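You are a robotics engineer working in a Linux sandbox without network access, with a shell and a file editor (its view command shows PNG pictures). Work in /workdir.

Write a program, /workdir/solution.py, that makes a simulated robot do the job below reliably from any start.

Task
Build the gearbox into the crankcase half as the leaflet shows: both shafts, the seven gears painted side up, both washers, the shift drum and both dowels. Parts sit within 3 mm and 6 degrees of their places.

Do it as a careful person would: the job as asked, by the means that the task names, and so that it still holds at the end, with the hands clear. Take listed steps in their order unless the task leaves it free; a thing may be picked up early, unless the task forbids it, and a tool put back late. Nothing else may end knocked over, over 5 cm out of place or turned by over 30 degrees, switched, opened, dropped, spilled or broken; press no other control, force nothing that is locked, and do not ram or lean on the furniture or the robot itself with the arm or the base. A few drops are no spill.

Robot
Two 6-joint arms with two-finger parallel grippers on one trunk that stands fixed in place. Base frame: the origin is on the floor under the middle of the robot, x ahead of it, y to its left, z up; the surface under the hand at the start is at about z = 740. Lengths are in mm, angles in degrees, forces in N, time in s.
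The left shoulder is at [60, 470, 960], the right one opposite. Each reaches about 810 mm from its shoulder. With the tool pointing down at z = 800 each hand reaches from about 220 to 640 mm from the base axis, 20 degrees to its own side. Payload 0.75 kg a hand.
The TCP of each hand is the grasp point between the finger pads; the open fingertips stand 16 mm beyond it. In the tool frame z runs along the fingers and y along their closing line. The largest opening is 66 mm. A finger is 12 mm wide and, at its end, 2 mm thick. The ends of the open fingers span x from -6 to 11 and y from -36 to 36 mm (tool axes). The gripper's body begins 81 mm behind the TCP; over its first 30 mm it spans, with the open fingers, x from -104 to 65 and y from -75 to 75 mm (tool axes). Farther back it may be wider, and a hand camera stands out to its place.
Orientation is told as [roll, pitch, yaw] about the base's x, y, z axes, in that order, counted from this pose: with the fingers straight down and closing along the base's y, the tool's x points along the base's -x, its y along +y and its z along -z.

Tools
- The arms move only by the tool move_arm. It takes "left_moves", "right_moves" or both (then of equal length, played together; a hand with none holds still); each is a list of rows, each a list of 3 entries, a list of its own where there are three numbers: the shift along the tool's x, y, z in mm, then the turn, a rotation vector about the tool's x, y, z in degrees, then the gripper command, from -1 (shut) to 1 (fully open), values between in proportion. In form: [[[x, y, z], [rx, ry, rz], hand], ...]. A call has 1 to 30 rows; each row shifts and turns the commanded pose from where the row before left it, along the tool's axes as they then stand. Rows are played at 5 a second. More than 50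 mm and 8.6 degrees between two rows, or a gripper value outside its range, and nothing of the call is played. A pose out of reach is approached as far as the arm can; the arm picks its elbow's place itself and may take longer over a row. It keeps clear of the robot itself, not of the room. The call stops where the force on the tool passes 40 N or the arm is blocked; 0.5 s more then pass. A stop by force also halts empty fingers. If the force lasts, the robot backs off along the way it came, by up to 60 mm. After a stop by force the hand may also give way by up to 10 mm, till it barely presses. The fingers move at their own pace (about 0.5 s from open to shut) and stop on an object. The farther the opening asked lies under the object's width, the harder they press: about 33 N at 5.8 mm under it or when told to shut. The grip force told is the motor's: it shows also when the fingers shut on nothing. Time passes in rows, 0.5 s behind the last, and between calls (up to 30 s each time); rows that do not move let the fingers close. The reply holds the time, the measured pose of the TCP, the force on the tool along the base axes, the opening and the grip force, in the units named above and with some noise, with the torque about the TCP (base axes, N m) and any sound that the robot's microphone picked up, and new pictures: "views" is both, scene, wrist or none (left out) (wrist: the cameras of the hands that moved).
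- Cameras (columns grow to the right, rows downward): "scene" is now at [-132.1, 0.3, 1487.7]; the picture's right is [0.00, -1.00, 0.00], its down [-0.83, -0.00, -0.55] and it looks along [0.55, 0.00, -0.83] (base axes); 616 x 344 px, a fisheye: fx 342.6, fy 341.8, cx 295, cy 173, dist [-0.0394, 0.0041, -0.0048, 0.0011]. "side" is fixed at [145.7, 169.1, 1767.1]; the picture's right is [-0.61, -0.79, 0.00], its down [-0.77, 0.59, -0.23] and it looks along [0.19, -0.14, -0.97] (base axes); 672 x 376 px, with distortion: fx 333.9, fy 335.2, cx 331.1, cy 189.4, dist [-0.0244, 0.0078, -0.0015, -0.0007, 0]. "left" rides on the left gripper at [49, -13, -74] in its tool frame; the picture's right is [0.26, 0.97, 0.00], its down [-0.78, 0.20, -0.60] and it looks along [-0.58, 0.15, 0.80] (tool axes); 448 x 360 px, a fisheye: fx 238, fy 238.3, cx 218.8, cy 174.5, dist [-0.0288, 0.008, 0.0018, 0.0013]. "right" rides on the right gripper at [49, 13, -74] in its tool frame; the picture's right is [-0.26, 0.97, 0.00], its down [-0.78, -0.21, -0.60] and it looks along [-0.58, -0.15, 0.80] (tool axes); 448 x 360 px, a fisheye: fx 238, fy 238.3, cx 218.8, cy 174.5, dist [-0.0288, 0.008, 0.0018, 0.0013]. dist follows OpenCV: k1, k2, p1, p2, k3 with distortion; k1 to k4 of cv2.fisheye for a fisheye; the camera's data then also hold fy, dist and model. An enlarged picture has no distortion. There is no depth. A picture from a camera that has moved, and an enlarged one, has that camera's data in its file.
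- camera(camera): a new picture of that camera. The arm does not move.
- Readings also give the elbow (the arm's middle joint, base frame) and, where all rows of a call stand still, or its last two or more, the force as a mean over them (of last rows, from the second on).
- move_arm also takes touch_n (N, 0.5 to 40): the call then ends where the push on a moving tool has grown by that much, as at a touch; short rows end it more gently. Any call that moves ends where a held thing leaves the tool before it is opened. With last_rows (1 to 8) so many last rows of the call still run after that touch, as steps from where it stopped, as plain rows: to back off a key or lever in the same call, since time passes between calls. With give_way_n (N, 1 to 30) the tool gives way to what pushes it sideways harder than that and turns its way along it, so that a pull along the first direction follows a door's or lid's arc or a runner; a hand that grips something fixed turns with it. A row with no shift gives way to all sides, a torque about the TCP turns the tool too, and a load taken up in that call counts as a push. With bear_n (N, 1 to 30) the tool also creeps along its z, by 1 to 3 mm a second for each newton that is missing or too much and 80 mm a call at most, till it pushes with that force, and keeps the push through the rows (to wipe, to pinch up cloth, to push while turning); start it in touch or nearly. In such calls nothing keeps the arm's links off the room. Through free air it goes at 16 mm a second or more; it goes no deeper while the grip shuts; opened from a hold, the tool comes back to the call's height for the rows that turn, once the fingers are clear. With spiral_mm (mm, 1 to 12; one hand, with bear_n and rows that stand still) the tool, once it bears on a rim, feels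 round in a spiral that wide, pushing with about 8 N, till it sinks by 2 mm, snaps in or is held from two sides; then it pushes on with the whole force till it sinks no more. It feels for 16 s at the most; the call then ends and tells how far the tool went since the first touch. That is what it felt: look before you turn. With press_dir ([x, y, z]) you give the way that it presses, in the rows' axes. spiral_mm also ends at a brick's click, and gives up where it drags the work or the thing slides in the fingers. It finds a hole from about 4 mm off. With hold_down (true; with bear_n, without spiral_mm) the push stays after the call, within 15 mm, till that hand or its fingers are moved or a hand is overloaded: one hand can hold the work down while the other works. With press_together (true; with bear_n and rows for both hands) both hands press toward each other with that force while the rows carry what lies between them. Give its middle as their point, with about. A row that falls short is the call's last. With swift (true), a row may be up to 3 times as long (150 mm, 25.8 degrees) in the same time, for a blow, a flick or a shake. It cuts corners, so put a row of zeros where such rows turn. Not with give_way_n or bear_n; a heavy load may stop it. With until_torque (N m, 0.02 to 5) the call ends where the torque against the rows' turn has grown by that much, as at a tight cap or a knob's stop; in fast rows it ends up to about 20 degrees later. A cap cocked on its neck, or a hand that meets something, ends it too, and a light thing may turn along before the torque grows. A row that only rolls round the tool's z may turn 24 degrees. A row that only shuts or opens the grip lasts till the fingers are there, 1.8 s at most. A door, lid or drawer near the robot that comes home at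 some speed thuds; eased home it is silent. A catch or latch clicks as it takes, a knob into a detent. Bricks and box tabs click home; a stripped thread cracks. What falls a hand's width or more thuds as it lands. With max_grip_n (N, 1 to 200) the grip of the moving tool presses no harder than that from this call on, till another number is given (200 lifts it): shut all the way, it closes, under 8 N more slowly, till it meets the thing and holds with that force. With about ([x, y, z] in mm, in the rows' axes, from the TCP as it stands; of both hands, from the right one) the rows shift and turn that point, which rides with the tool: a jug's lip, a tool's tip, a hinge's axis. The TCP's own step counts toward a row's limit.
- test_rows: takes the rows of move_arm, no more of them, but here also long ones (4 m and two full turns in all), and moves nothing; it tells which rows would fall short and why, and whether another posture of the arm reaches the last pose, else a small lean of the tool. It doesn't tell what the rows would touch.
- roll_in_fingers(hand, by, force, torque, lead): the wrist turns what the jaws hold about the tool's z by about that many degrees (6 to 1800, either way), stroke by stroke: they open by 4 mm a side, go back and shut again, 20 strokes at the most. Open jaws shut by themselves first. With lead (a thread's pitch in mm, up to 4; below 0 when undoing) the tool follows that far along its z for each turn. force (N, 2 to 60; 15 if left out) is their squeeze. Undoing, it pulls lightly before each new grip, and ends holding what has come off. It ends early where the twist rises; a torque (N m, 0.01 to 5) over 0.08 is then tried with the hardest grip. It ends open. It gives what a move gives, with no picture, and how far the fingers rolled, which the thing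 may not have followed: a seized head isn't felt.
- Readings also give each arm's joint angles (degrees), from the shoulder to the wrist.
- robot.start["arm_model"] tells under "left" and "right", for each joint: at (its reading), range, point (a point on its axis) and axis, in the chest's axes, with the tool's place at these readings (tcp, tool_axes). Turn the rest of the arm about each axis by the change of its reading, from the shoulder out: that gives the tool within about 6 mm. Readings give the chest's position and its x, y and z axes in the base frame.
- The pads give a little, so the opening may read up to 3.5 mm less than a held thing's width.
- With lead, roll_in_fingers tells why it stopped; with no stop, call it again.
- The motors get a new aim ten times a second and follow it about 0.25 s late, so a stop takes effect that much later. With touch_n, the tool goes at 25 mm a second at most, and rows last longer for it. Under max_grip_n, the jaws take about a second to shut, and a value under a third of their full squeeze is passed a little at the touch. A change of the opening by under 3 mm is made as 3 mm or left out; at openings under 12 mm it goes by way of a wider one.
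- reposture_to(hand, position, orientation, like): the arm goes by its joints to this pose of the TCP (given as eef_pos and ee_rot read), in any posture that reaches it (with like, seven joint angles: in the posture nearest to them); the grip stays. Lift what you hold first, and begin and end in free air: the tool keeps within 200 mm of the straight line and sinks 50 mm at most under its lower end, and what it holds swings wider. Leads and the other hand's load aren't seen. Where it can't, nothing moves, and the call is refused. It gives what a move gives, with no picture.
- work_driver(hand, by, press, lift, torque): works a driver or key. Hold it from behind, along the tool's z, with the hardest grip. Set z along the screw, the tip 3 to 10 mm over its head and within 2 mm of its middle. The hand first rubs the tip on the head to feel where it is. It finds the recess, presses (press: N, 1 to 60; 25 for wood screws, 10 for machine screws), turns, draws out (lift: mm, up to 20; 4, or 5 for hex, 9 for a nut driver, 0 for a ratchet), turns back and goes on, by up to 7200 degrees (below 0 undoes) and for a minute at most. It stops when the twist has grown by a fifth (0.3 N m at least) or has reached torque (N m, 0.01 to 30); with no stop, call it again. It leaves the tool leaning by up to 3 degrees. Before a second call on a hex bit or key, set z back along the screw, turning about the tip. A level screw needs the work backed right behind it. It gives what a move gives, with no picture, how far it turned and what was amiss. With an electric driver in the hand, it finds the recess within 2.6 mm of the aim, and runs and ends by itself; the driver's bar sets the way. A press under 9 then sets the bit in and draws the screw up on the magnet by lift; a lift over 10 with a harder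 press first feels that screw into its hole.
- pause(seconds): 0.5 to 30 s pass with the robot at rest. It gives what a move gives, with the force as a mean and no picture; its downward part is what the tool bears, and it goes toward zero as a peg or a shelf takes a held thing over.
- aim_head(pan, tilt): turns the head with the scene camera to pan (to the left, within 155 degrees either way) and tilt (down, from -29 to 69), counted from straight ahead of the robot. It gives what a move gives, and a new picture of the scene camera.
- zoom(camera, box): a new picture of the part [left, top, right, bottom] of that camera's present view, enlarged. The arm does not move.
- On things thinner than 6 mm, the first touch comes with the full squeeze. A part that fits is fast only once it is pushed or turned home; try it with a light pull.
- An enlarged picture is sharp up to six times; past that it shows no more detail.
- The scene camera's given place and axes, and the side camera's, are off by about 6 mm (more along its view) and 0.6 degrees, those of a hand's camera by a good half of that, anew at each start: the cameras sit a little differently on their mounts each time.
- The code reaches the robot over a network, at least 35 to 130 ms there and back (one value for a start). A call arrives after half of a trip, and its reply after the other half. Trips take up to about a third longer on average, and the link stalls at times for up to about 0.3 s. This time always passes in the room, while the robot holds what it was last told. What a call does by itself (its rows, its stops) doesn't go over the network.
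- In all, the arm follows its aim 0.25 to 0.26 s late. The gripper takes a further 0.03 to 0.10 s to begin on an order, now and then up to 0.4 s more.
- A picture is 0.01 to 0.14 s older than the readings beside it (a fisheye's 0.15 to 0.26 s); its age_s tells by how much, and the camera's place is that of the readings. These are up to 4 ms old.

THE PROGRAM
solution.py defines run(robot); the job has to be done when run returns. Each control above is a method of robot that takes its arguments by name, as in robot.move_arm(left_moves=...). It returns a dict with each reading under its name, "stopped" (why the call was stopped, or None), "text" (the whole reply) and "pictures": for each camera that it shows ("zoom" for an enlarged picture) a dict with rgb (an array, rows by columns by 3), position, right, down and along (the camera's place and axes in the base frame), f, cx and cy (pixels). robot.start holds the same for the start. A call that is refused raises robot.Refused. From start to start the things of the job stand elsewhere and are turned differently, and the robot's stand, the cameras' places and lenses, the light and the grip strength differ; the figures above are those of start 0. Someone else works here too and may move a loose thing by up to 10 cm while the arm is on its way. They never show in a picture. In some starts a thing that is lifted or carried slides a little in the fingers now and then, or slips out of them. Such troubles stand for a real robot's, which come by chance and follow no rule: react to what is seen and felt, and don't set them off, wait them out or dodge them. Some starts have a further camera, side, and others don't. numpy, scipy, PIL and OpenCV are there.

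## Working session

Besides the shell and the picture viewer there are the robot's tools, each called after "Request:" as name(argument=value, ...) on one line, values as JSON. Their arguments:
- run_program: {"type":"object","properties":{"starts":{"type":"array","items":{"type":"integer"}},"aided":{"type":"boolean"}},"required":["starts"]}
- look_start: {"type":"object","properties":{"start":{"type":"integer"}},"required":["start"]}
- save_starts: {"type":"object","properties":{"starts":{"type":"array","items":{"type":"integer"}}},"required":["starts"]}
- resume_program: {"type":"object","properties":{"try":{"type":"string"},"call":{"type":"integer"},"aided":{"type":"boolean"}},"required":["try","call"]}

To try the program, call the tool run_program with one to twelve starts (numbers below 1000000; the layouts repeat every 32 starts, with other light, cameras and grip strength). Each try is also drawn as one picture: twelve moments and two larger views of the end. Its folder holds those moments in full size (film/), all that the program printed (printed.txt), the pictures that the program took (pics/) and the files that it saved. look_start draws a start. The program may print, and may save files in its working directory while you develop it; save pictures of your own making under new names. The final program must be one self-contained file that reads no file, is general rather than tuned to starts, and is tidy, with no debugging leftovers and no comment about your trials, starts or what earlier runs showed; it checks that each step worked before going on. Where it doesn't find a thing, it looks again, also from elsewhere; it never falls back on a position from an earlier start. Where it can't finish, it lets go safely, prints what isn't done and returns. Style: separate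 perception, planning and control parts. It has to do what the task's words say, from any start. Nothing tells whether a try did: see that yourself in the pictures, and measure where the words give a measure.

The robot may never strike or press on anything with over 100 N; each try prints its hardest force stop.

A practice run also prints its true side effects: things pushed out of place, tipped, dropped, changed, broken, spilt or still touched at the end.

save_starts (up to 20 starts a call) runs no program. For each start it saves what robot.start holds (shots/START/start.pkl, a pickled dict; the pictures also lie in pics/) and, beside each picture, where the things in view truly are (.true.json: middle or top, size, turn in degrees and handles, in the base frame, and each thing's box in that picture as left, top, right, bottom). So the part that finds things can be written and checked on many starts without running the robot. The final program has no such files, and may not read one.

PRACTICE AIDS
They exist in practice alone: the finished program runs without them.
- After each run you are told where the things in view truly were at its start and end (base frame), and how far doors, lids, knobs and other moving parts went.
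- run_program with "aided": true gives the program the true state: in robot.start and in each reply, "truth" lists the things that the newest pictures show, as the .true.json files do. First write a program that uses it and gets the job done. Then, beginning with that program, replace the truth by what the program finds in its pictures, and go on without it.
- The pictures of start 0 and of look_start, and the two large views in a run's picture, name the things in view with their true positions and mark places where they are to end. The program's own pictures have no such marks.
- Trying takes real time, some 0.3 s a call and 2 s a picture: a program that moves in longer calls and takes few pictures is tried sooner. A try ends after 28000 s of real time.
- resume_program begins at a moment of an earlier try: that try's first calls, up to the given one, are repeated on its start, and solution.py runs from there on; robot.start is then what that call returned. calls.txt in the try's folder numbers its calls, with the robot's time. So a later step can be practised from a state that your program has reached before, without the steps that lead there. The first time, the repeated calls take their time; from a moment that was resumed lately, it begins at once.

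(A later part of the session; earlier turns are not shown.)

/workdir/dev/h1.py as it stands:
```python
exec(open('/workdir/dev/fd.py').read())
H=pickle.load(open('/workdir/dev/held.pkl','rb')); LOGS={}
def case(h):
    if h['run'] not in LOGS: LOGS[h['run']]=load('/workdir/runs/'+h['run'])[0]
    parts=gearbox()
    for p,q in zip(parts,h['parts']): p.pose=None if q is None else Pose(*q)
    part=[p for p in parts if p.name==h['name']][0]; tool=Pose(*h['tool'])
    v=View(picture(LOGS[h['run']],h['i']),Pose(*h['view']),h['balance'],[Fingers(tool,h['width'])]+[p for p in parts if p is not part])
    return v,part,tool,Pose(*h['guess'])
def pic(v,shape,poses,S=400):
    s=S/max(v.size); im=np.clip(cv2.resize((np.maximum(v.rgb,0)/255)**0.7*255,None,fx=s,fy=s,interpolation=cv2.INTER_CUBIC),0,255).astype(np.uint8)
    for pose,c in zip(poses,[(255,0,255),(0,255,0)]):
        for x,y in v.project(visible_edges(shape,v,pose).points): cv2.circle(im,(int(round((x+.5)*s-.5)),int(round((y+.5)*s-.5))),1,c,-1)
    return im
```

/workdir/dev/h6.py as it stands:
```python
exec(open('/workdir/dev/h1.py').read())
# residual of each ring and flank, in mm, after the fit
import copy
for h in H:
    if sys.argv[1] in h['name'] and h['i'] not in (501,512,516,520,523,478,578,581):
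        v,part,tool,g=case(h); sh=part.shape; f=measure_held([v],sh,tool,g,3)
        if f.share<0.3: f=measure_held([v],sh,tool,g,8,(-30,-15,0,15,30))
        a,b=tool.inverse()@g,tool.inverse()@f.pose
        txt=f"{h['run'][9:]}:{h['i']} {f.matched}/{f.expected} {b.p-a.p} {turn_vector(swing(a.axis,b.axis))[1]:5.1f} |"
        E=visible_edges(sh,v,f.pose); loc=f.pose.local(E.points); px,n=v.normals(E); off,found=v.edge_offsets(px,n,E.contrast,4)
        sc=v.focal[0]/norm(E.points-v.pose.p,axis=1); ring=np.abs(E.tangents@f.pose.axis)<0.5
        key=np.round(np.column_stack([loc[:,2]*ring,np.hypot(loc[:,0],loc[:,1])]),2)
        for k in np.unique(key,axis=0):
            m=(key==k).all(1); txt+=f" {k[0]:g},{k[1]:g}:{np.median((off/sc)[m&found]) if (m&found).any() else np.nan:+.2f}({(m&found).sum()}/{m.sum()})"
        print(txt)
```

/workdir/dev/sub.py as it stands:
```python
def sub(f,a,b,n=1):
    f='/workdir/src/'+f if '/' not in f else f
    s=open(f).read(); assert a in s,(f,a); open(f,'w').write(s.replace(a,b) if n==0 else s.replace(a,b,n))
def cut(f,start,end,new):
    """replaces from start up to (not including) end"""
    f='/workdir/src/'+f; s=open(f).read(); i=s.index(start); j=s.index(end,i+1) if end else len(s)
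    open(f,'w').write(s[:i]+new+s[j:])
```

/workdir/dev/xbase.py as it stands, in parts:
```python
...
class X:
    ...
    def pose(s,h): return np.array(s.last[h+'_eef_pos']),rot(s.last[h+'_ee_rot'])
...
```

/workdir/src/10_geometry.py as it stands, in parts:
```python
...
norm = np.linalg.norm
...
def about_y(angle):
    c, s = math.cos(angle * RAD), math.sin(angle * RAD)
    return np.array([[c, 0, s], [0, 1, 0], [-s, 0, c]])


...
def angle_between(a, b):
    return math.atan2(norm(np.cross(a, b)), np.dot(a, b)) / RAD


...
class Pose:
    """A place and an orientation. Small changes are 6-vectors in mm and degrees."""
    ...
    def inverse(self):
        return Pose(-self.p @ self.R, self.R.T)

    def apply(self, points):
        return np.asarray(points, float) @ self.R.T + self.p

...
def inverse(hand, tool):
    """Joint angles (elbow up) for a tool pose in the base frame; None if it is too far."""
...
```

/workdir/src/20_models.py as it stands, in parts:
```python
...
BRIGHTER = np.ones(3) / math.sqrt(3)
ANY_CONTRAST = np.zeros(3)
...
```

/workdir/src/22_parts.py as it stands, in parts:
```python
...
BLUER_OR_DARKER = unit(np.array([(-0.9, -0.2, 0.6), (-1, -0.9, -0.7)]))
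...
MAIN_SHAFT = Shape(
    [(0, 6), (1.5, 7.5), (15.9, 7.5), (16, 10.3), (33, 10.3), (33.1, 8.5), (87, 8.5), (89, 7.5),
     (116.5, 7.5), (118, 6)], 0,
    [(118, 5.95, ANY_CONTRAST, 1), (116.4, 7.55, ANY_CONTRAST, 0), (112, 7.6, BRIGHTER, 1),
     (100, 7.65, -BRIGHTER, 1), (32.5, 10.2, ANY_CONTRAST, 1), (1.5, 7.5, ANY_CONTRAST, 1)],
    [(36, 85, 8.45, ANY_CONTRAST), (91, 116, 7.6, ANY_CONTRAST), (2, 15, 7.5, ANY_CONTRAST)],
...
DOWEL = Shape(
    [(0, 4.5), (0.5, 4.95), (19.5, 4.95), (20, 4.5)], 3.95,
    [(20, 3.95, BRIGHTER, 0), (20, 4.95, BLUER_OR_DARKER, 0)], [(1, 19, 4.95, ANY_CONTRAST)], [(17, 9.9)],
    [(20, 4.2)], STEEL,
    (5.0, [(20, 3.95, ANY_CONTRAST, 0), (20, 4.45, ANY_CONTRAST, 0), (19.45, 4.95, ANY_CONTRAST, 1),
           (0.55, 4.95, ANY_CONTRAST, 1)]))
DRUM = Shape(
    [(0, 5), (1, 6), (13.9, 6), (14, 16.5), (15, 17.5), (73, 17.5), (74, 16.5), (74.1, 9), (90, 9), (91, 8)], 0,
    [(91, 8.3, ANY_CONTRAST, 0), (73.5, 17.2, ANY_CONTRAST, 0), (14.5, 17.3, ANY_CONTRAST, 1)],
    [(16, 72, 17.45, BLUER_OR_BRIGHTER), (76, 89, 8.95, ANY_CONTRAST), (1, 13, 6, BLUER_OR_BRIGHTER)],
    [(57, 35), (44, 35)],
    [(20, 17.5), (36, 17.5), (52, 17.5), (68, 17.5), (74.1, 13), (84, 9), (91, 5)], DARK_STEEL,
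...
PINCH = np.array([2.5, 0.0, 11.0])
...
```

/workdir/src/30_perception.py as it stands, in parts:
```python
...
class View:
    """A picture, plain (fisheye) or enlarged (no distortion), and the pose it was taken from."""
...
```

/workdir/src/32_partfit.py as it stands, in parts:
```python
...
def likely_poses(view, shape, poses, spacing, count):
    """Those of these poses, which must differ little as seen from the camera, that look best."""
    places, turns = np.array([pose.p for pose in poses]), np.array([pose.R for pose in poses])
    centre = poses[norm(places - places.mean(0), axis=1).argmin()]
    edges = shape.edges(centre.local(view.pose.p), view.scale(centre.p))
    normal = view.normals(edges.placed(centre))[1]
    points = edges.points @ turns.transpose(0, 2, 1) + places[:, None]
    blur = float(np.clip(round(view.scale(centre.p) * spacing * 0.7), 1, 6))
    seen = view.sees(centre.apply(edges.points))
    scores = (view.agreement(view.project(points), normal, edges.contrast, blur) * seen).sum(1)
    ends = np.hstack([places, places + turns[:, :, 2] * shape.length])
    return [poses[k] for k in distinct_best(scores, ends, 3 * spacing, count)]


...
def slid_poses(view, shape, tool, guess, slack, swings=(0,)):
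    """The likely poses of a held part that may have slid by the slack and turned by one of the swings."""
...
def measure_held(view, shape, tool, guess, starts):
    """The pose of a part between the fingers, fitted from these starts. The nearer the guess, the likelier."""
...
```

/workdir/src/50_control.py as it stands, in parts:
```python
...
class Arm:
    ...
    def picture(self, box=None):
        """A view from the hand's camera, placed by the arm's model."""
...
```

View /workdir/view/a.png

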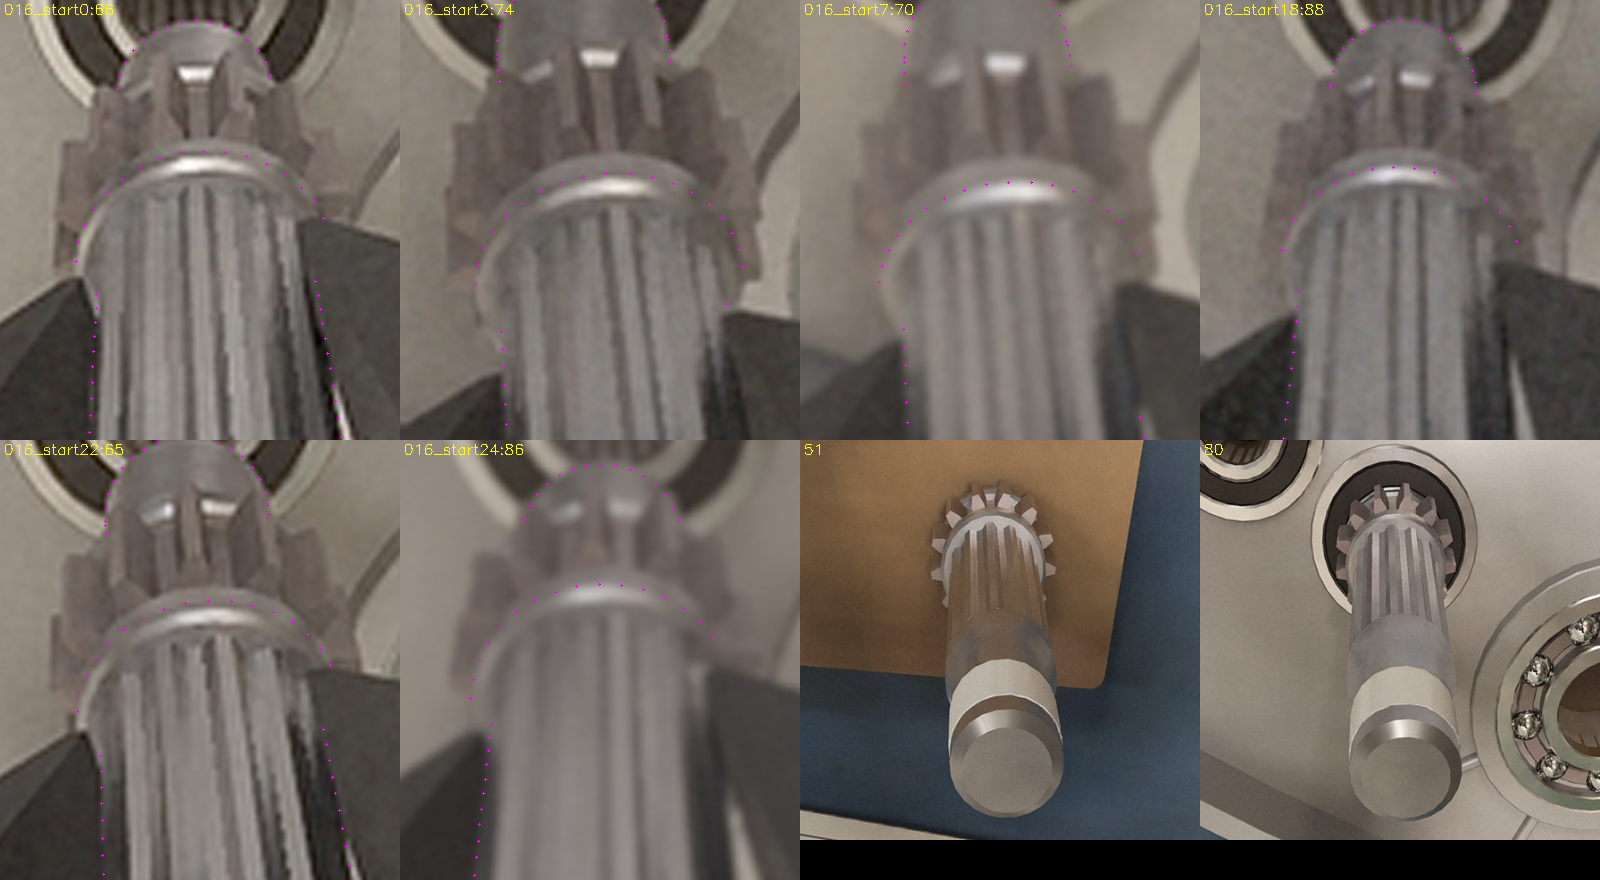

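```bash
cd /workdir; python3 - <<'EOF'
exec(open('/workdir/dev/sub.py').read())
f='22_parts.py'
sub(f,"(16, 10.3), (33, 10.3), (33.1, 8.5), (87, 8.5), (89, 7.5),\n     (116.5","(16, 12), (30, 12), (30.1, 10.3), (33, 10.3), (33.1, 8.5),\n     (87, 8.5), (89, 7.5), (116.5")
sub(f,"(32.5, 10.2, ANY_CONTRAST, 1), ","")
sub(f,"[(20, 3.95, BRIGHTER, 0), (20, 4.95, BLUER_OR_DARKER, 0)], [(1","[(20, 3.95, BRIGHTER, 0), (20, 4.95, BLUER_OR_DARKER, 0), (0.5, 4.95, ANY_CONTRAST, 1)],\n    [(1")
sub('32_partfit.py',"spacing * 0.7), 1, 6))","spacing * 0.7), 1, 9))")
EOF
sed -i 's/f=measure_held(\[v\],sh,tool,g,3)/f=measure_held(v,sh,tool,g,slid_poses(v,sh,tool,g,2.5))/; /f.share<0.3/d' dev/h6.py; python3 dev/h6.py "main shaft" | grep -v "9.15" | cut -c1-220
cat > dev/h10.py <<'EOF'
exec(open('/workdir/dev/h1.py').read())
from multiprocessing import Pool
def one(h):
    v,part,tool,g=case(h); sh=part.shape; rng=np.random.default_rng(h['i'])
    plain=View(picture(LOGS[h['run']],h['i']-1),v.pose,h['balance'],v.blockers)
    f0=measure_held(v,sh,tool,g,slid_poses(v,sh,tool,g,2.5)); out=[]
    for k in range(6 if sh in (DOWEL,DRUM) else 2):
        grip=Pose(tool.apply(PINCH),tool.R); ch=Pose([rng.uniform(-4,4),0,rng.uniform(-7,7)],about_y(rng.uniform(-20,20)))
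        g=grip@ch@grip.inverse()@f0.pose
        rough=measure_held(plain,sh,tool,g,slid_poses(plain,sh,tool,g,9,range(-36,37,12)))
        f=measure_held(v,sh,tool,g,[s for p in (g,rough.pose) for s in slid_poses(v,sh,tool,p,2.5)])
        out.append((part.name.split()[-1],norm(f.pose.p-f0.pose.p),angle_between(f.pose.axis,f0.pose.axis),f.share,f0.share))
    return out
with Pool(2) as P: R=sum(P.map(one,[h for h in H if h['i'] not in (512,516,520,523,478,578,581,476,501,518) and re.search(sys.argv[1],h['name'])]),[])
for n in sorted({r[0] for r in R}):
    A=np.array([r[1:] for r in R if r[0]==n]); bad=(A[:,0]>2)|(A[:,1]>5); print(n,len(A),'bad',bad.sum(),A[bad][:8].round(2).tolist())
EOF
OMP_NUM_THREADS=1 python3 dev/h10.py .
```

```text
0:66 116/163 [-1.46 -0.68 -0.27]  -1.5 | 0,7.6:+0.03(28/28) 0,8.45:-0.14(52/52) 1.5,7.5:-0.01(12/12) 100,7.65:-0.01(16/17) 112,7.6:+0.14(15/17) 116.4,7.55:+0.00(16/21) 118,5.95:-0.01(16/16)
2:74 113/162 [1.49 0.94 1.95]   0.7 | 0,7.6:+0.00(28/28) 0,8.45:+0.00(30/44) 1.5,7.5:+0.00(17/18) 100,7.65:+0.77(5/18) 112,7.6:+0.04(11/18) 116.4,7.55:-0.02(17/20) 118,5.95:-0.00(16/16)
7:70 109/166 [-1.15  1.31 -0.53]  -1.3 | 0,7.5:-0.31(2/2) 0,7.6:+0.01(28/28) 0,8.45:-0.00(37/46) 1.5,7.5:+0.06(18/18) 100,7.65:+0.01(5/18) 112,7.6:-0.23(3/18) 116.4,7.55:-0.03(18/20) 118,5.95:+0.01(16/16)
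18:88 54/78 [-1.51  0.44 -0.53]  -2.4 | 0,7.6:-0.05(14/14) 0,8.45:-1.00(26/26) 1.5,7.5:-0.02(13/13) 100,7.65:-0.05(4/7) 112,7.6:+0.08(6/7) 116.4,7.55:-0.03(7/7) 118,5.95:-0.05(5/5)
22:65 127/166 [-2.03 -0.43 -0.39]  -1.4 | 0,7.6:-0.03(28/28) 0,8.45:+0.02(43/52) 1.5,7.5:+0.01(14/14) 100,7.65:+0.05(12/18) 112,7.6:+0.02(13/18) 116.4,7.55:+0.00(19/20) 118,5.95:-0.03(16/16)
24:86 79/107 [-2.27  0.94 -0.73]  -2.5 | 0,7.6:-0.06(14/14) 0,8.45:-1.08(15/26) 1.5,7.5:+0.03(10/11) 100,7.65:+0.03(13/13) 112,7.6:-0.07(9/13) 116.4,7.55:-0.02(4/15) 118,5.95:+0.01(15/15)
countershaft 12 bad 0 []
dowel 30 bad 17 [[2.16, 2.31, 0.59, 0.83], [2.25, 1.82, 0.65, 0.83], [2.0, 4.87, 0.49, 0.78], [5.39, 2.05, 0.59, 0.78], [6.48, 0.37, 0.34, 0.78], [4.15, 2.0, 0.61, 0.78], [9.09, 14.3, 0.54, 0.78], [9.84, 11.76, 0.54, 0.78]]
drum 24 bad 1 [[7.15, 5.44, 0.35, 0.59]]
gear 88 bad 9 [[3.22, 7.34, 0.74, 0.52], [3.14, 7.08, 0.74, 0.52], [3.23, 7.27, 0.43, 0.62], [0.87, 5.0, 0.66, 0.68], [3.96, 0.26, 0.69, 0.5], [3.81, 0.39, 0.69, 0.5], [3.84, 7.27, 0.44, 0.59], [0.66, 6.12, 0.58, 0.68]]
shaft 12 bad 3 [[4.49, 2.68, 0.69, 0.68], [4.48, 2.67, 0.69, 0.68], [3.54, 1.79, 0.57, 0.63]]
washer 20 bad 3 [[7.67, 17.23, 0.25, 0.31], [3.32, 14.17, 0.26, 0.31], [1.33, 6.02, 0.43, 0.38]]
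```

```bash
cd /workdir; ls; wc -l src/*.py; ls dev; ls runs | tail -5
```

```text
__pycache__
dev
pics
runs
shots
solution.py
src
src_old1
src_old2
start0
view
    16 src/00_head.py
   150 src/10_geometry.py
    88 src/20_models.py
   262 src/22_parts.py
    93 src/24_bench.py
   333 src/30_perception.py
    77 src/32_partfit.py
   203 src/34_finder.py
   288 src/40_planning.py
   205 src/50_control.py
   416 src/60_job.py
  2131 total
ba.py
base.py
boot.pkl
exp1.py
exp2.py
exp3.py
exp4.py
exp5.py
exp5b.py
exp6.py
exp7.py
exp8.py
exp9.py
f1.py
f2.py
f3.py
f4.py
f5.py
f6.py
f7.py
fd.py
fits.py
g1.py
g2.py
h1.py
h10.py
h2.py
h3.py
h4.py
h5.py
h6.py
h7.py
h8.py
h9.py
held.pkl
j1.py
j10.py
j2.py
j3.py
j4.py
j5.py
j6.py
j7.py
j8.py
j9.py
kin.py
layouts.py
mk.sh
mont.py
mt.py
off.py
p1.py
p2.py
p3.py
p4.py
rec.py
replay.py
rows.py
s1.py
s2.py
st.py
st2.py
st3.py
st4.py
steps.pkl
sub.py
t.sh
t1.py
t10.py
t11.py
t12.py
t13.py
t14.py
t2.py
t3.py
t4.py
t5.py
t6.py
t7.py
t8.py
t9.py
truths.py
vis0.py
xbase.py
016_start18
016_start2
016_start22
016_start24
016_start7
```

```bash
cd /workdir; cat src/00_head.py src/10_geometry.py src/20_models.py src/22_parts.py
```

```text
"""Builds the gearbox into the crankcase half, in the order of the leaflet.

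The file has six parts: geometry, models, perception, planning, control and the job itself.
Lengths are in mm and angles in degrees. Unless a name says otherwise, places are given in the
bench frame: its origin lies under the main shaft's bearing, z is the height above the floor,
and the countershaft's bearing lies towards -y.
"""
import math
from dataclasses import dataclass

import cv2
import numpy as np
from scipy.ndimage import gaussian_filter1d
from scipy.spatial import ConvexHull
from scipy.spatial.transform import Rotation

# ======================================================================================
# Geometry
# ======================================================================================

UP = np.array([0.0, 0.0, 1.0])
RAD = np.pi / 180
norm = np.linalg.norm


def unit(v):
    return v / (norm(v, axis=-1, keepdims=True) + 1e-12)


def turn(vector):
    """Rotation matrix of a rotation vector in degrees."""
    return cv2.Rodrigues(np.asarray(vector, float) * RAD)[0]


def turn_vector(R):
    return Rotation.from_matrix(R).as_rotvec(degrees=True)


def about_y(angle):
    c, s = math.cos(angle * RAD), math.sin(angle * RAD)
    return np.array([[c, 0, s], [0, 1, 0], [-s, 0, c]])


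def about_z(angle):
    c, s = math.cos(angle * RAD), math.sin(angle * RAD)
    return np.array([[c, -s, 0], [s, c, 0], [0, 0, 1]])


def angle_between(a, b):
    return math.atan2(norm(np.cross(a, b)), np.dot(a, b)) / RAD


def swing(a, b):
    """The smallest rotation that takes the direction a to the direction b."""
    return turn(unit(np.cross(a, b) + [1e-10, 0, 0]) * angle_between(a, b))


def circle(count):
    """Unit vectors all round the z axis."""
    a = np.arange(count) * 2 * np.pi / count
    return np.column_stack([np.cos(a), np.sin(a), np.zeros(count)])


def grid(*axes):
    return np.stack(np.meshgrid(*axes, indexing="ij"), -1).reshape(-1, len(axes)).astype(float)


class Pose:
    """A place and an orientation. Small changes are 6-vectors in mm and degrees."""

    def __init__(self, p=(0, 0, 0), R=np.eye(3)):
        self.p, self.R = np.array(p, float), R

    def __matmul__(self, other):
        return Pose(self.p + self.R @ other.p, self.R @ other.R)

    @property
    def axis(self):
        return self.R[:, 2]

    def inverse(self):
        return Pose(-self.p @ self.R, self.R.T)

    def apply(self, points):
        return np.asarray(points, float) @ self.R.T + self.p

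    def local(self, points):
        return (np.asarray(points, float) - self.p) @ self.R

    def along(self, distance):
        return self.p + self.axis * distance

    def shifted(self, shift):
        return Pose(self.p + shift, self.R)

    def raised(self, height):
        return Pose(self.p + UP * height, self.R)

    def nudged(self, change):
        return Pose(self.p + change[:3], turn(change[3:]) @ self.R)

    def change_to(self, other):
        return np.concatenate([other.p - self.p, turn_vector(other.R @ self.R.T)])

    def towards(self, other, share):
        return self.nudged(self.change_to(other) * share)


FINGERS_DOWN = np.diag([-1.0, 1.0, -1.0])
SIDES = {"left": 1, "right": -1}
SHOULDER = np.array([60.0, 470.0, 960.0])
UPPER_ARM = np.array([59.55, 0.0, 300.0])
FOREARM = 300.0
WRIST_TO_TCP = 199.7
JOINT_LOW = np.array([-120.0, -60.0, 21.0, -150.0, 14.0, -168.0])
JOINT_HIGH = np.array([150.0, 66.0, 160.0, 150.0, 121.0, 168.0])
JOINT_STIFFNESS = np.array([43, 220, 200, 10, 37, 10]) * 1000 * RAD**2  # N mm a square degree


def shoulder(hand):
    return SHOULDER * [1, SIDES[hand], 1]


def forward(hand, q):
    """The tool's pose at these joint angles, with each joint's axis and pivot (base frame)."""
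    s = SIDES[hand]
    waist = about_z(-s * q[0])
    upper = waist @ about_y(q[1])
    fore = upper @ about_y(q[2])
    rolled = fore @ about_z(-s * q[3])
    bent = rolled @ about_y(q[4])
    root = shoulder(hand)
    elbow = root + upper @ UPPER_ARM
    wrist = elbow + fore[:, 2] * FOREARM
    tool = Pose(wrist + bent[:, 2] * WRIST_TO_TCP, bent @ about_z(-s * q[5]))
    axes = [-s * UP, waist[:, 1], waist[:, 1], -s * fore[:, 2], rolled[:, 1], -s * bent[:, 2]]
    return tool, np.array(axes), np.array([root, root, elbow, elbow, wrist, wrist])


def inverse(hand, tool):
    """Joint angles (elbow up) for a tool pose in the base frame; None if it is too far."""
    s = SIDES[hand]
    x, y, z = tool.along(-WRIST_TO_TCP) - shoulder(hand)
    reach, upper = math.hypot(x, y), math.hypot(UPPER_ARM[0], UPPER_ARM[2])
    cosine = (reach**2 + z**2 - upper**2 - FOREARM**2) / (2 * upper * FOREARM)
    if abs(cosine) > 1:
        return None
    bend = math.acos(cosine)
    rise = math.atan2(reach, z) - math.atan2(FOREARM * math.sin(bend), upper + FOREARM * cosine)
    crank, azimuth = math.atan2(UPPER_ARM[0], UPPER_ARM[2]), math.atan2(y, x)
    M = (about_z(azimuth / RAD) @ about_y((rise + bend) / RAD)).T @ tool.R
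    return np.degrees([-s * azimuth, rise - crank, bend + crank, -s * math.atan2(M[1, 2], M[0, 2]),
                       math.acos(max(-1, min(1, M[2, 2]))), -s * math.atan2(M[2, 1], -M[2, 0])])


def within_limits(q, margin=0.0):
    return q is not None and bool(((q > JOINT_LOW + margin) & (q < JOINT_HIGH - margin)).all())


def tool_turn(heading, tilt):
    """Fingers down, hand camera behind them as seen along the heading, then tilted forward.

    The closing line of the fingers stays level."""
    return about_z(heading) @ about_y(-tilt) @ FINGERS_DOWN


# ======================================================================================
# Models: the crankcase, the bench round it, the parts and the gripper
# ======================================================================================

BRIGHTER = np.ones(3) / math.sqrt(3)
ANY_CONTRAST = np.zeros(3)


class Edges:
    """Points on the edges of a thing. Towards `across` the colour changes by `contrast`.

    A contrast is a direction in red, green and blue, or a pair of them if either may show."""

    def __init__(self, points, tangents, across, contrast):
        self.points, self.tangents, self.across = points, tangents, across
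        self.contrast = np.broadcast_to(contrast, (len(points), 2, 3))

    def __len__(self):
        return len(self.points)

    def __getitem__(self, keep):
        return Edges(self.points[keep], self.tangents[keep], self.across[keep], self.contrast[keep])

    def placed(self, pose):
        return Edges(pose.apply(self.points), self.tangents @ pose.R.T, self.across @ pose.R.T,
                     self.contrast)

    @staticmethod
    def join(pieces):
        return Edges(*(np.vstack([getattr(piece, name) for piece in pieces])
                       for name in ("points", "tangents", "across", "contrast")))

    @staticmethod
    def ring(centre, radius, contrast, count):
        """A level circle whose outside differs from its inside by `contrast`."""
        out = circle(count)
        return Edges(np.array(centre) + out * radius, np.cross(UP, out), out, contrast)

    @staticmethod
    def line(start, end, across, contrast, count):
        share = (np.arange(count)[:, None] + 0.5) / count
        ones = np.ones((count, 1))
        return Edges(start + (end - start) * share, unit(end - start) * ones, across * ones, contrast)


MAT_Z, BOARD_Z, BEARING_Z, RIM_Z, RACK_Z = 740.0, 759.0, 781.7, 802.2, 760.2
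MAIN_BEARING, COUNTER_BEARING, DRUM_BEARING = (0.0, 0.0), (0.0, -38.8), (38.04, -78.05)
BIG_BEARING = (0.04, 64.13)
DOWEL_BOSSES = [(-61.16, 104.1), (-68.2, -111.11)]
LUGS = [(12.02, 132.38), (66.14, 88.16), (75.22, 16.02), (80.03, -54.04), (19.96, -118.19),
        (-73.24, 41.05), (-76.18, -39.0)]
RIM_WIDTH = 6.51
RIM = np.array([
    (14.9, 124.0), (19.4, 122.5), (31.6, 117.0), (42.9, 108.1), (53.9, 93.7), (59.8, 78.8),
    (62.2, 59.6), (67.6, 7.0), (71.3, -76.3), (71.1, -85.5), (66.7, -94.5), (63.1, -99.4),
    (56.0, -106.5), (47.0, -109.1), (38.5, -109.9), (-40.9, -109.7), (-48.3, -108.9),
    (-54.1, -105.7), (-59.3, -101.6), (-63.3, -96.1), (-67.3, -89.1), (-67.4, -81.5),
    (-65.5, 25.0), (-61.8, 61.9), (-59.4, 79.7), (-53.5, 93.6), (-43.4, 107.5), (-30.9, 117.4),
    (-17.5, 123.1), (-13.1, 124.2), (1.4, 125.9)])


def case_edges():
    """The edges of the crankcase by which a camera finds its own place."""
    pieces = []
    for centre, outer, inner in [(MAIN_BEARING, 15.43, 10.29), (COUNTER_BEARING, 15.43, 10.29),
                                 (DRUM_BEARING, 13.93, 8.71)]:
        pieces += [Edges.ring((*centre, BEARING_Z), outer, BRIGHTER, 24),
                   Edges.ring((*centre, BEARING_Z), inner, -BRIGHTER, 16)]
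    pieces.append(Edges.ring((*BIG_BEARING, 784.9), 12.67, BRIGHTER, 16))
    for centres, z, outer, inner in [(LUGS, 802.04, 6.34, 2.69), (DOWEL_BOSSES, 801.7, 10.04, 5.32)]:
        for centre in centres:
            ring = Edges.ring((*centre, z), outer, -BRIGHTER, 20)
            depth = [cv2.pointPolygonTest(RIM.astype(np.float32), tuple(p[:2]), True) for p in ring.points]
            pieces += [ring[np.array(depth) < -RIM_WIDTH - 1], Edges.ring((*centre, z), inner, BRIGHTER, 10)]
    eyes = np.array(LUGS + DOWEL_BOSSES)
    corners = np.column_stack([RIM, np.full(len(RIM), RIM_Z)])
    for start, end in zip(corners, np.roll(corners, -1, 0)):
        out, count = np.cross(UP, unit(end - start)), max(1, round(norm(end - start) / 6))
        for line in (Edges.line(start, end, out, BRIGHTER, count),
                     Edges.line(start + out * RIM_WIDTH, end + out * RIM_WIDTH, out, -BRIGHTER, count)):
            pieces.append(line[norm(line.points[:, None, :2] - eyes, axis=2).min(1) > 11])
    return Edges.join(pieces)


CASE_EDGES = case_edges()
CASE_MIDDLE = np.array([0.0, 5.0, 795.0])


@dataclass(frozen=True)
class Colour:
    """A range of hues (degrees), of saturations (per cent) and of brightness (0 to 255)."""
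    hue: tuple = (0, 360)
    saturation: tuple = (0, 100)
    brightness: tuple = (0, 1000)

    def shows(self, hsv):
        hue, saturation, brightness = np.moveaxis(hsv, -1, 0)
        return (((hue - self.hue[0]) % 360 <= self.hue[1] - self.hue[0])
                & (saturation * 100 >= self.saturation[0]) & (saturation * 100 <= self.saturation[1])
                & (brightness >= self.brightness[0]) & (brightness <= self.brightness[1]))


WHITE = Colour(saturation=(0, 18), brightness=(160, 1000))
STEEL = (Colour(saturation=(0, 10)), Colour((-20, 70), (0, 33)))
DARK_STEEL = (Colour(saturation=(0, 12), brightness=(0, 135)), Colour((-20, 70), (0, 33), (0, 135)))
STEEL_WEIGHT = 7.0e-5  # N a cubic mm


class Shape:
    """A turned part. In its own frame z runs along the axis, up from the end that goes in first.

    profile: (z, outer radius) pairs. rings: (z, radius, contrast outwards, side) of the circles
    that show on it, where side is 1 or -1 if only the half towards or away from the eye is sharp.
    flanks: (z from, z to, radius, contrast) of the stretches whose outline shows. grips: (z, width).
    marks: (z, radius) of circles on it that have one of its colours.
    details: (pixels a mm, rings), the finer rings that show in their stead from that scale on."""

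    def __init__(self, profile, bore, rings, flanks, grips, marks, colours, details=(np.inf, ())):
        self.heights, self.radii = np.array(profile, float).T
        self.detail_scale, self.details = details
        self.bore, self.rings, self.flanks, self.grips, self.colours = bore, rings, flanks, grips, colours
        self.marks = np.vstack([circle(12) * radius + UP * z for z, radius in marks])
        self.length, self.radius = self.heights[-1], self.radii.max()
        self.middle = UP * self.length / 2
        self.skin = self.surface(1.0)
        self.hull = self.surface(4.0)
        radii = np.interp(np.arange(0.25, self.length, 0.5), self.heights, self.radii)
        self.weight = np.pi * (radii**2 - bore**2).sum() * 0.5 * STEEL_WEIGHT

    def surface(self, spacing):
        outline = [(0, 0), *zip(self.heights, self.radii), (self.length, 0)]
        points = []
        for a, b in zip(outline, outline[1:]):
            for z, radius in np.linspace(a, b, int(math.dist(a, b) / spacing) + 2):
                points.append(circle(int(2 * np.pi * radius / spacing) + 1) * radius + UP * z)
        return np.vstack(points)

    def contains(self, points, margin):
        z, radius = points[..., 2], np.hypot(points[..., 0], points[..., 1])
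        return ((z > -margin) & (z < self.length + margin) & (radius > self.bore - margin)
                & (radius < np.interp(z, self.heights, self.radii) + margin))

    def hides(self, points, eye, margin):
        """Which points this part keeps from the eye; all in the part's own frame."""
        rays, size = unit(eye - points), math.hypot(self.radius, self.length / 2) + 2
        nearest = ((self.middle - points) * rays).sum(1)
        close = norm(points + rays * nearest[:, None] - self.middle, axis=1) < size
        steps = nearest[close, None] + np.arange(-size, size, 0.8)
        inside = self.contains(points[close, None] + rays[close, None] * steps[..., None], margin)
        close[close] = (inside & (steps > 0.5)).any(1)
        return close

    def edges(self, eye, scale=0.0):
        """The edges that show from this place in the part's own frame."""
        towards, distance = unit(eye * [1, 1, 0] + [1e-9, 0, 0]), max(math.hypot(*eye[:2]), 1e-6)
        pieces = []
        for z, radius, contrast, side in self.rings if scale < self.detail_scale else self.details:
            ring = Edges.ring((0, 0, z), radius, contrast, int(24 + 1.5 * radius))
            facing = unit((eye - ring.points) * [1, 1, 0])
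            pieces.append(ring[side * (ring.across * facing).sum(1) > -0.1])
        for low, high, radius, contrast in self.flanks:
            if distance > 1.5 * radius:
                for sign in (1, -1):
                    out = about_z(sign * math.acos(radius / distance) / RAD) @ towards
                    pieces.append(Edges.line(out * radius + UP * low, out * radius + UP * high, out,
                                             contrast, int((high - low) / 2) + 2))
        edges = Edges.join(pieces)
        return edges[~self.hides(edges.points, eye, -0.35)]

    def marks_seen(self, eye):
        return self.marks[~self.hides(self.marks, eye, -0.35)]

    def halo(self, edges, eye):
        """Points a little outside the outline that these edges have from this place."""
        points = edges.points + edges.across * 2.5
        return points[~self.hides(points + unit(points - eye) * 200, eye, 1.0)]


def gear(diameter, paint, colour):
    """paint is the hub's red, green and blue; the white gear's hub has no painted ring round it."""
    teeth, paint = diameter / 2, np.array(paint, float)
    if colour is WHITE:
        rings = [(15, 8.78, BRIGHTER, 1), (15, 11.6, -BRIGHTER, 0), (12, 8.78, BRIGHTER, -1)]
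    else:
        rings = [(15, 8.78, unit(paint), 1), (12, 14.6, -unit(paint - paint.mean()), 0), (12, 8.78, unit(paint), -1)]
    return Shape([(0, teeth), (11.9, teeth), (12, 11.8), (15, 11.8)], 8.78, rings, [], [(8, diameter)],
                 [(15, 10.3)], (colour,))


BRASS = np.array([(0.57, 0.42, -0.71), (0.25, 0.22, 0.12)])
BLUER_OR_BRIGHTER = unit(np.array([(-0.6, 0.1, 0.9), (1, 1, 1)]))
BLUER_OR_DARKER = unit(np.array([(-0.9, -0.2, 0.6), (-1, -0.9, -0.7)]))
GEARS = {"red": gear(56, (190, 40, 30), Colour((-15, 13), (38, 100))),
         "yellow": gear(49, (215, 185, 30), Colour((41, 70), (48, 100))),
         "green": gear(42, (35, 135, 50), Colour((95, 160), (28, 100))),
         "blue": gear(36, (45, 100, 205), Colour((205, 235), (44, 100), (110, 1000))),
         "white": gear(27, (200, 200, 200), WHITE),
         "orange": gear(34, (215, 115, 30), Colour((14, 40), (50, 100), (120, 1000))),
         "purple": gear(41, (120, 55, 160), Colour((255, 315), (25, 100)))}
MAIN_SHAFT = Shape(
    [(0, 6), (1.5, 7.5), (15.9, 7.5), (16, 12), (30, 12), (30.1, 10.3), (33, 10.3), (33.1, 8.5),
     (87, 8.5), (89, 7.5), (116.5, 7.5), (118, 6)], 0,
    [(118, 5.95, ANY_CONTRAST, 1), (116.4, 7.55, ANY_CONTRAST, 0), (112, 7.6, BRIGHTER, 1),
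     (100, 7.65, -BRIGHTER, 1), (1.5, 7.5, ANY_CONTRAST, 1)],
    [(36, 85, 8.45, ANY_CONTRAST), (91, 116, 7.6, ANY_CONTRAST), (2, 15, 7.5, ANY_CONTRAST)],
    [(47, 17), (62, 17), (78, 17)],
    [(118, 3), (106, 7.5), (94, 7.5)], STEEL)
COUNTERSHAFT = Shape(
    [(0, 6), (1.5, 7.5), (15.9, 7.5), (16, 12.5), (18, 12.5), (18.1, 8.5), (87, 8.5), (89, 7.5),
     (100.5, 7.5), (102, 6)], 0,
    [(102, 5.95, ANY_CONTRAST, 1), (100.4, 7.55, ANY_CONTRAST, -1), (99.5, 7.6, -BRIGHTER, 1),
     (92, 7.65, BRIGHTER, 1), (18, 12.3, ANY_CONTRAST, 0), (1.5, 7.5, ANY_CONTRAST, 1)],
    [(21, 85, 8.45, ANY_CONTRAST), (91, 99, 7.6, ANY_CONTRAST), (2, 15, 7.5, ANY_CONTRAST)],
    [(45, 17), (60, 17), (76, 17)],
    [(102, 3), (96, 7.5), (18, 10.5)], STEEL)
WASHER = Shape(
    [(0, 13.65), (2, 13.65)], 9.15,
    [(0.2, 13.65, -BRASS, 1), (1.9, 13.65, -BRASS, -1), (1.9, 9.15, BRASS, 1), (0.2, 9.15, BRASS, -1)],
    [], [(1, 27.3)], [(2, 11.4)], (Colour((36, 70), (8, 70)), Colour(saturation=(0, 25), brightness=(160, 1000))))
DOWEL = Shape(
    [(0, 4.5), (0.5, 4.95), (19.5, 4.95), (20, 4.5)], 3.95,
    [(20, 3.95, BRIGHTER, 0), (20, 4.95, BLUER_OR_DARKER, 0), (0.5, 4.95, ANY_CONTRAST, 1)],
    [(1, 19, 4.95, ANY_CONTRAST)], [(17, 9.9)],
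    [(20, 4.2)], STEEL,
    (5.0, [(20, 3.95, ANY_CONTRAST, 0), (20, 4.45, ANY_CONTRAST, 0), (19.45, 4.95, ANY_CONTRAST, 1),
           (0.55, 4.95, ANY_CONTRAST, 1)]))
DRUM = Shape(
    [(0, 5), (1, 6), (13.9, 6), (14, 16.5), (15, 17.5), (73, 17.5), (74, 16.5), (74.1, 9), (90, 9), (91, 8)], 0,
    [(91, 8.3, ANY_CONTRAST, 0), (73.5, 17.2, ANY_CONTRAST, 0), (14.5, 17.3, ANY_CONTRAST, 1)],
    [(16, 72, 17.45, BLUER_OR_BRIGHTER), (76, 89, 8.95, ANY_CONTRAST), (1, 13, 6, BLUER_OR_BRIGHTER)],
    [(57, 35), (44, 35)],
    [(20, 17.5), (36, 17.5), (52, 17.5), (68, 17.5), (74.1, 13), (84, 9), (91, 5)], DARK_STEEL,
    (2.8, [(91, 7.95, ANY_CONTRAST, 0), (90, 8.95, ANY_CONTRAST, 0), (74, 16.45, ANY_CONTRAST, 0),
           (73, 17.45, ANY_CONTRAST, 0), (74.1, 9, ANY_CONTRAST, 1), (15, 17.45, BLUER_OR_BRIGHTER, 1)]))


@dataclass
class Seat:
    """Where a part rests. On its way down it meets the seat with its origin at the height `mouth`.

    Gears and washers go over the part `carrier`."""
    pose: Pose
    mouth: float
    carrier: object = None

    @property
    def depth(self):
        return self.mouth - self.pose.p[2]


class Part:
    """A part of the gearbox, where it belongs and where it was last seen."""

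    def __init__(self, name, shape, place, height, mouth, carrier=None):
        self.name, self.shape = name, shape
        self.seat = Seat(Pose((*place, height)), mouth, carrier)
        self.pose = None
        self.fitted = False

    @property
    def middle(self):
        return self.pose.apply(self.shape.middle)

    def hides(self, points, eye):
        if self.pose is None:
            return np.zeros(len(points), bool)
        return self.shape.hides(self.pose.local(points), self.pose.local(eye), 1.0)


def gearbox():
    """All parts in the order of the leaflet."""
    foot = BEARING_Z - 15.6
    main = Part("main shaft", MAIN_SHAFT, MAIN_BEARING, foot, BEARING_Z)
    counter = Part("countershaft", COUNTERSHAFT, COUNTER_BEARING, foot, BEARING_Z)

    def threaded(name, shape, shaft, height):
        return Part(name, shape, shaft.seat.pose.p[:2], foot + height, foot + shaft.shape.length, shaft)

    stacks = [(counter, 18.1, ("red", "yellow", "green", "blue")), (main, 33.2, ("white", "orange", "purple"))]
    return [main, counter,
            *(threaded(f"{colour} gear", GEARS[colour], shaft, lowest + 15.25 * k)
              for shaft, lowest, colours in stacks for k, colour in enumerate(colours)),
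            threaded("countershaft's washer", WASHER, counter, 79),
            threaded("main shaft's washer", WASHER, main, 79),
            Part("shift drum", DRUM, DRUM_BEARING, BEARING_Z - 14, BEARING_Z),
            Part("left dowel", DOWEL, DOWEL_BOSSES[0], RIM_Z - 8, RIM_Z),
            Part("right dowel", DOWEL, DOWEL_BOSSES[1], RIM_Z - 8, RIM_Z)]


OPEN = 66.0
FINGERTIP = 16.3
PINCH = np.array([2.5, 0.0, 11.0])


class Block:
    """A convex piece of the gripper between two rectangles, each (z, x from, x to, y from, y to)."""

    def __init__(self, near, far, spacing):
        near, far = np.array(near, float), np.array(far, float)
        corners = [(x, y, r[0]) for r in (near, far) for x in r[1:3] for y in r[3:5]]
        self.planes = np.unique(ConvexHull(corners).equations.round(6), axis=0)
        points, layers = [], np.linspace(near, far, int(abs(far[0] - near[0]) / spacing) + 2)
        for k, (z, *sides) in enumerate(layers):
            xs, ys = (np.linspace(a, b, int((b - a) / spacing) + 2) for a, b in (sides[:2], sides[2:]))
            layer = grid(xs, ys, [z])
            rim = np.isin(layer[:, 0], sides[:2]) | np.isin(layer[:, 1], sides[2:])
            points.append(layer[rim | (k == 0)])
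        self.points = np.vstack(points)

    def hides(self, points, eye, margin):
        start = points @ self.planes[:, :3].T + self.planes[:, 3] - margin
        end = self.planes[:, :3] @ eye + self.planes[:, 3] - margin
        crossing = start / (start - end + 1e-12)
        enter = np.where(start > 0, np.where(end > 0, 2, crossing), 0).max(1)
        leave = np.where((start <= 0) & (end > 0), crossing, 1).min(1)
        return enter < leave


FINGER = [Block((FINGERTIP, -3.3, 8.3, 0.6, 2.2), (-5, -11, 12.5, 1.8, 11.3), 2.0),
          Block((-5, -11, 12.5, 1.8, 11.3), (-42, -27, 21, 4, 27), 4.0),
          Block((-44, -29, 28, 4, 30), (-81, -29, 28, 4, 32), 8.0)]
HOUSING = [Block((-81, -32, 32, -75, 75), (-115, -32, 32, -75, 75), 9.0),
           Block((-72, 35, 65, -28, 28), (-111, 30, 65, -28, 28), 9.0),
           Block((-85, -104, -55, -25, 25), (-140, -104, -30, -25, 25), 9.0),
           Block((-115, -40, 40, -40, 40), (-230, -40, 40, -40, 40), 14.0)]
FINGER_POINTS = np.vstack([block.points for block in FINGER])
HOUSING_POINTS = np.vstack([block.points for block in HOUSING])


def gripper_points(width):
    """Points all over the gripper, in the tool's frame, at this opening."""
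    finger = FINGER_POINTS + [0, width / 2, 0]
    return np.vstack([finger, finger * [1, -1, 1], HOUSING_POINTS])


@dataclass
class Fingers:
    """The fingers, as something that stands in the camera's way."""
    tool: Pose
    width: float

    def hides(self, points, eye):
        hidden = np.zeros(len(points), bool)
        for sign in (1, -1):
            local, seen_from = (self.tool.local(p) * [1, sign, 1] - [0, self.width / 2, 0] for p in (points, eye))
            for block in FINGER:
                hidden |= block.hides(local, seen_from, 0.0)
        return hidden
```

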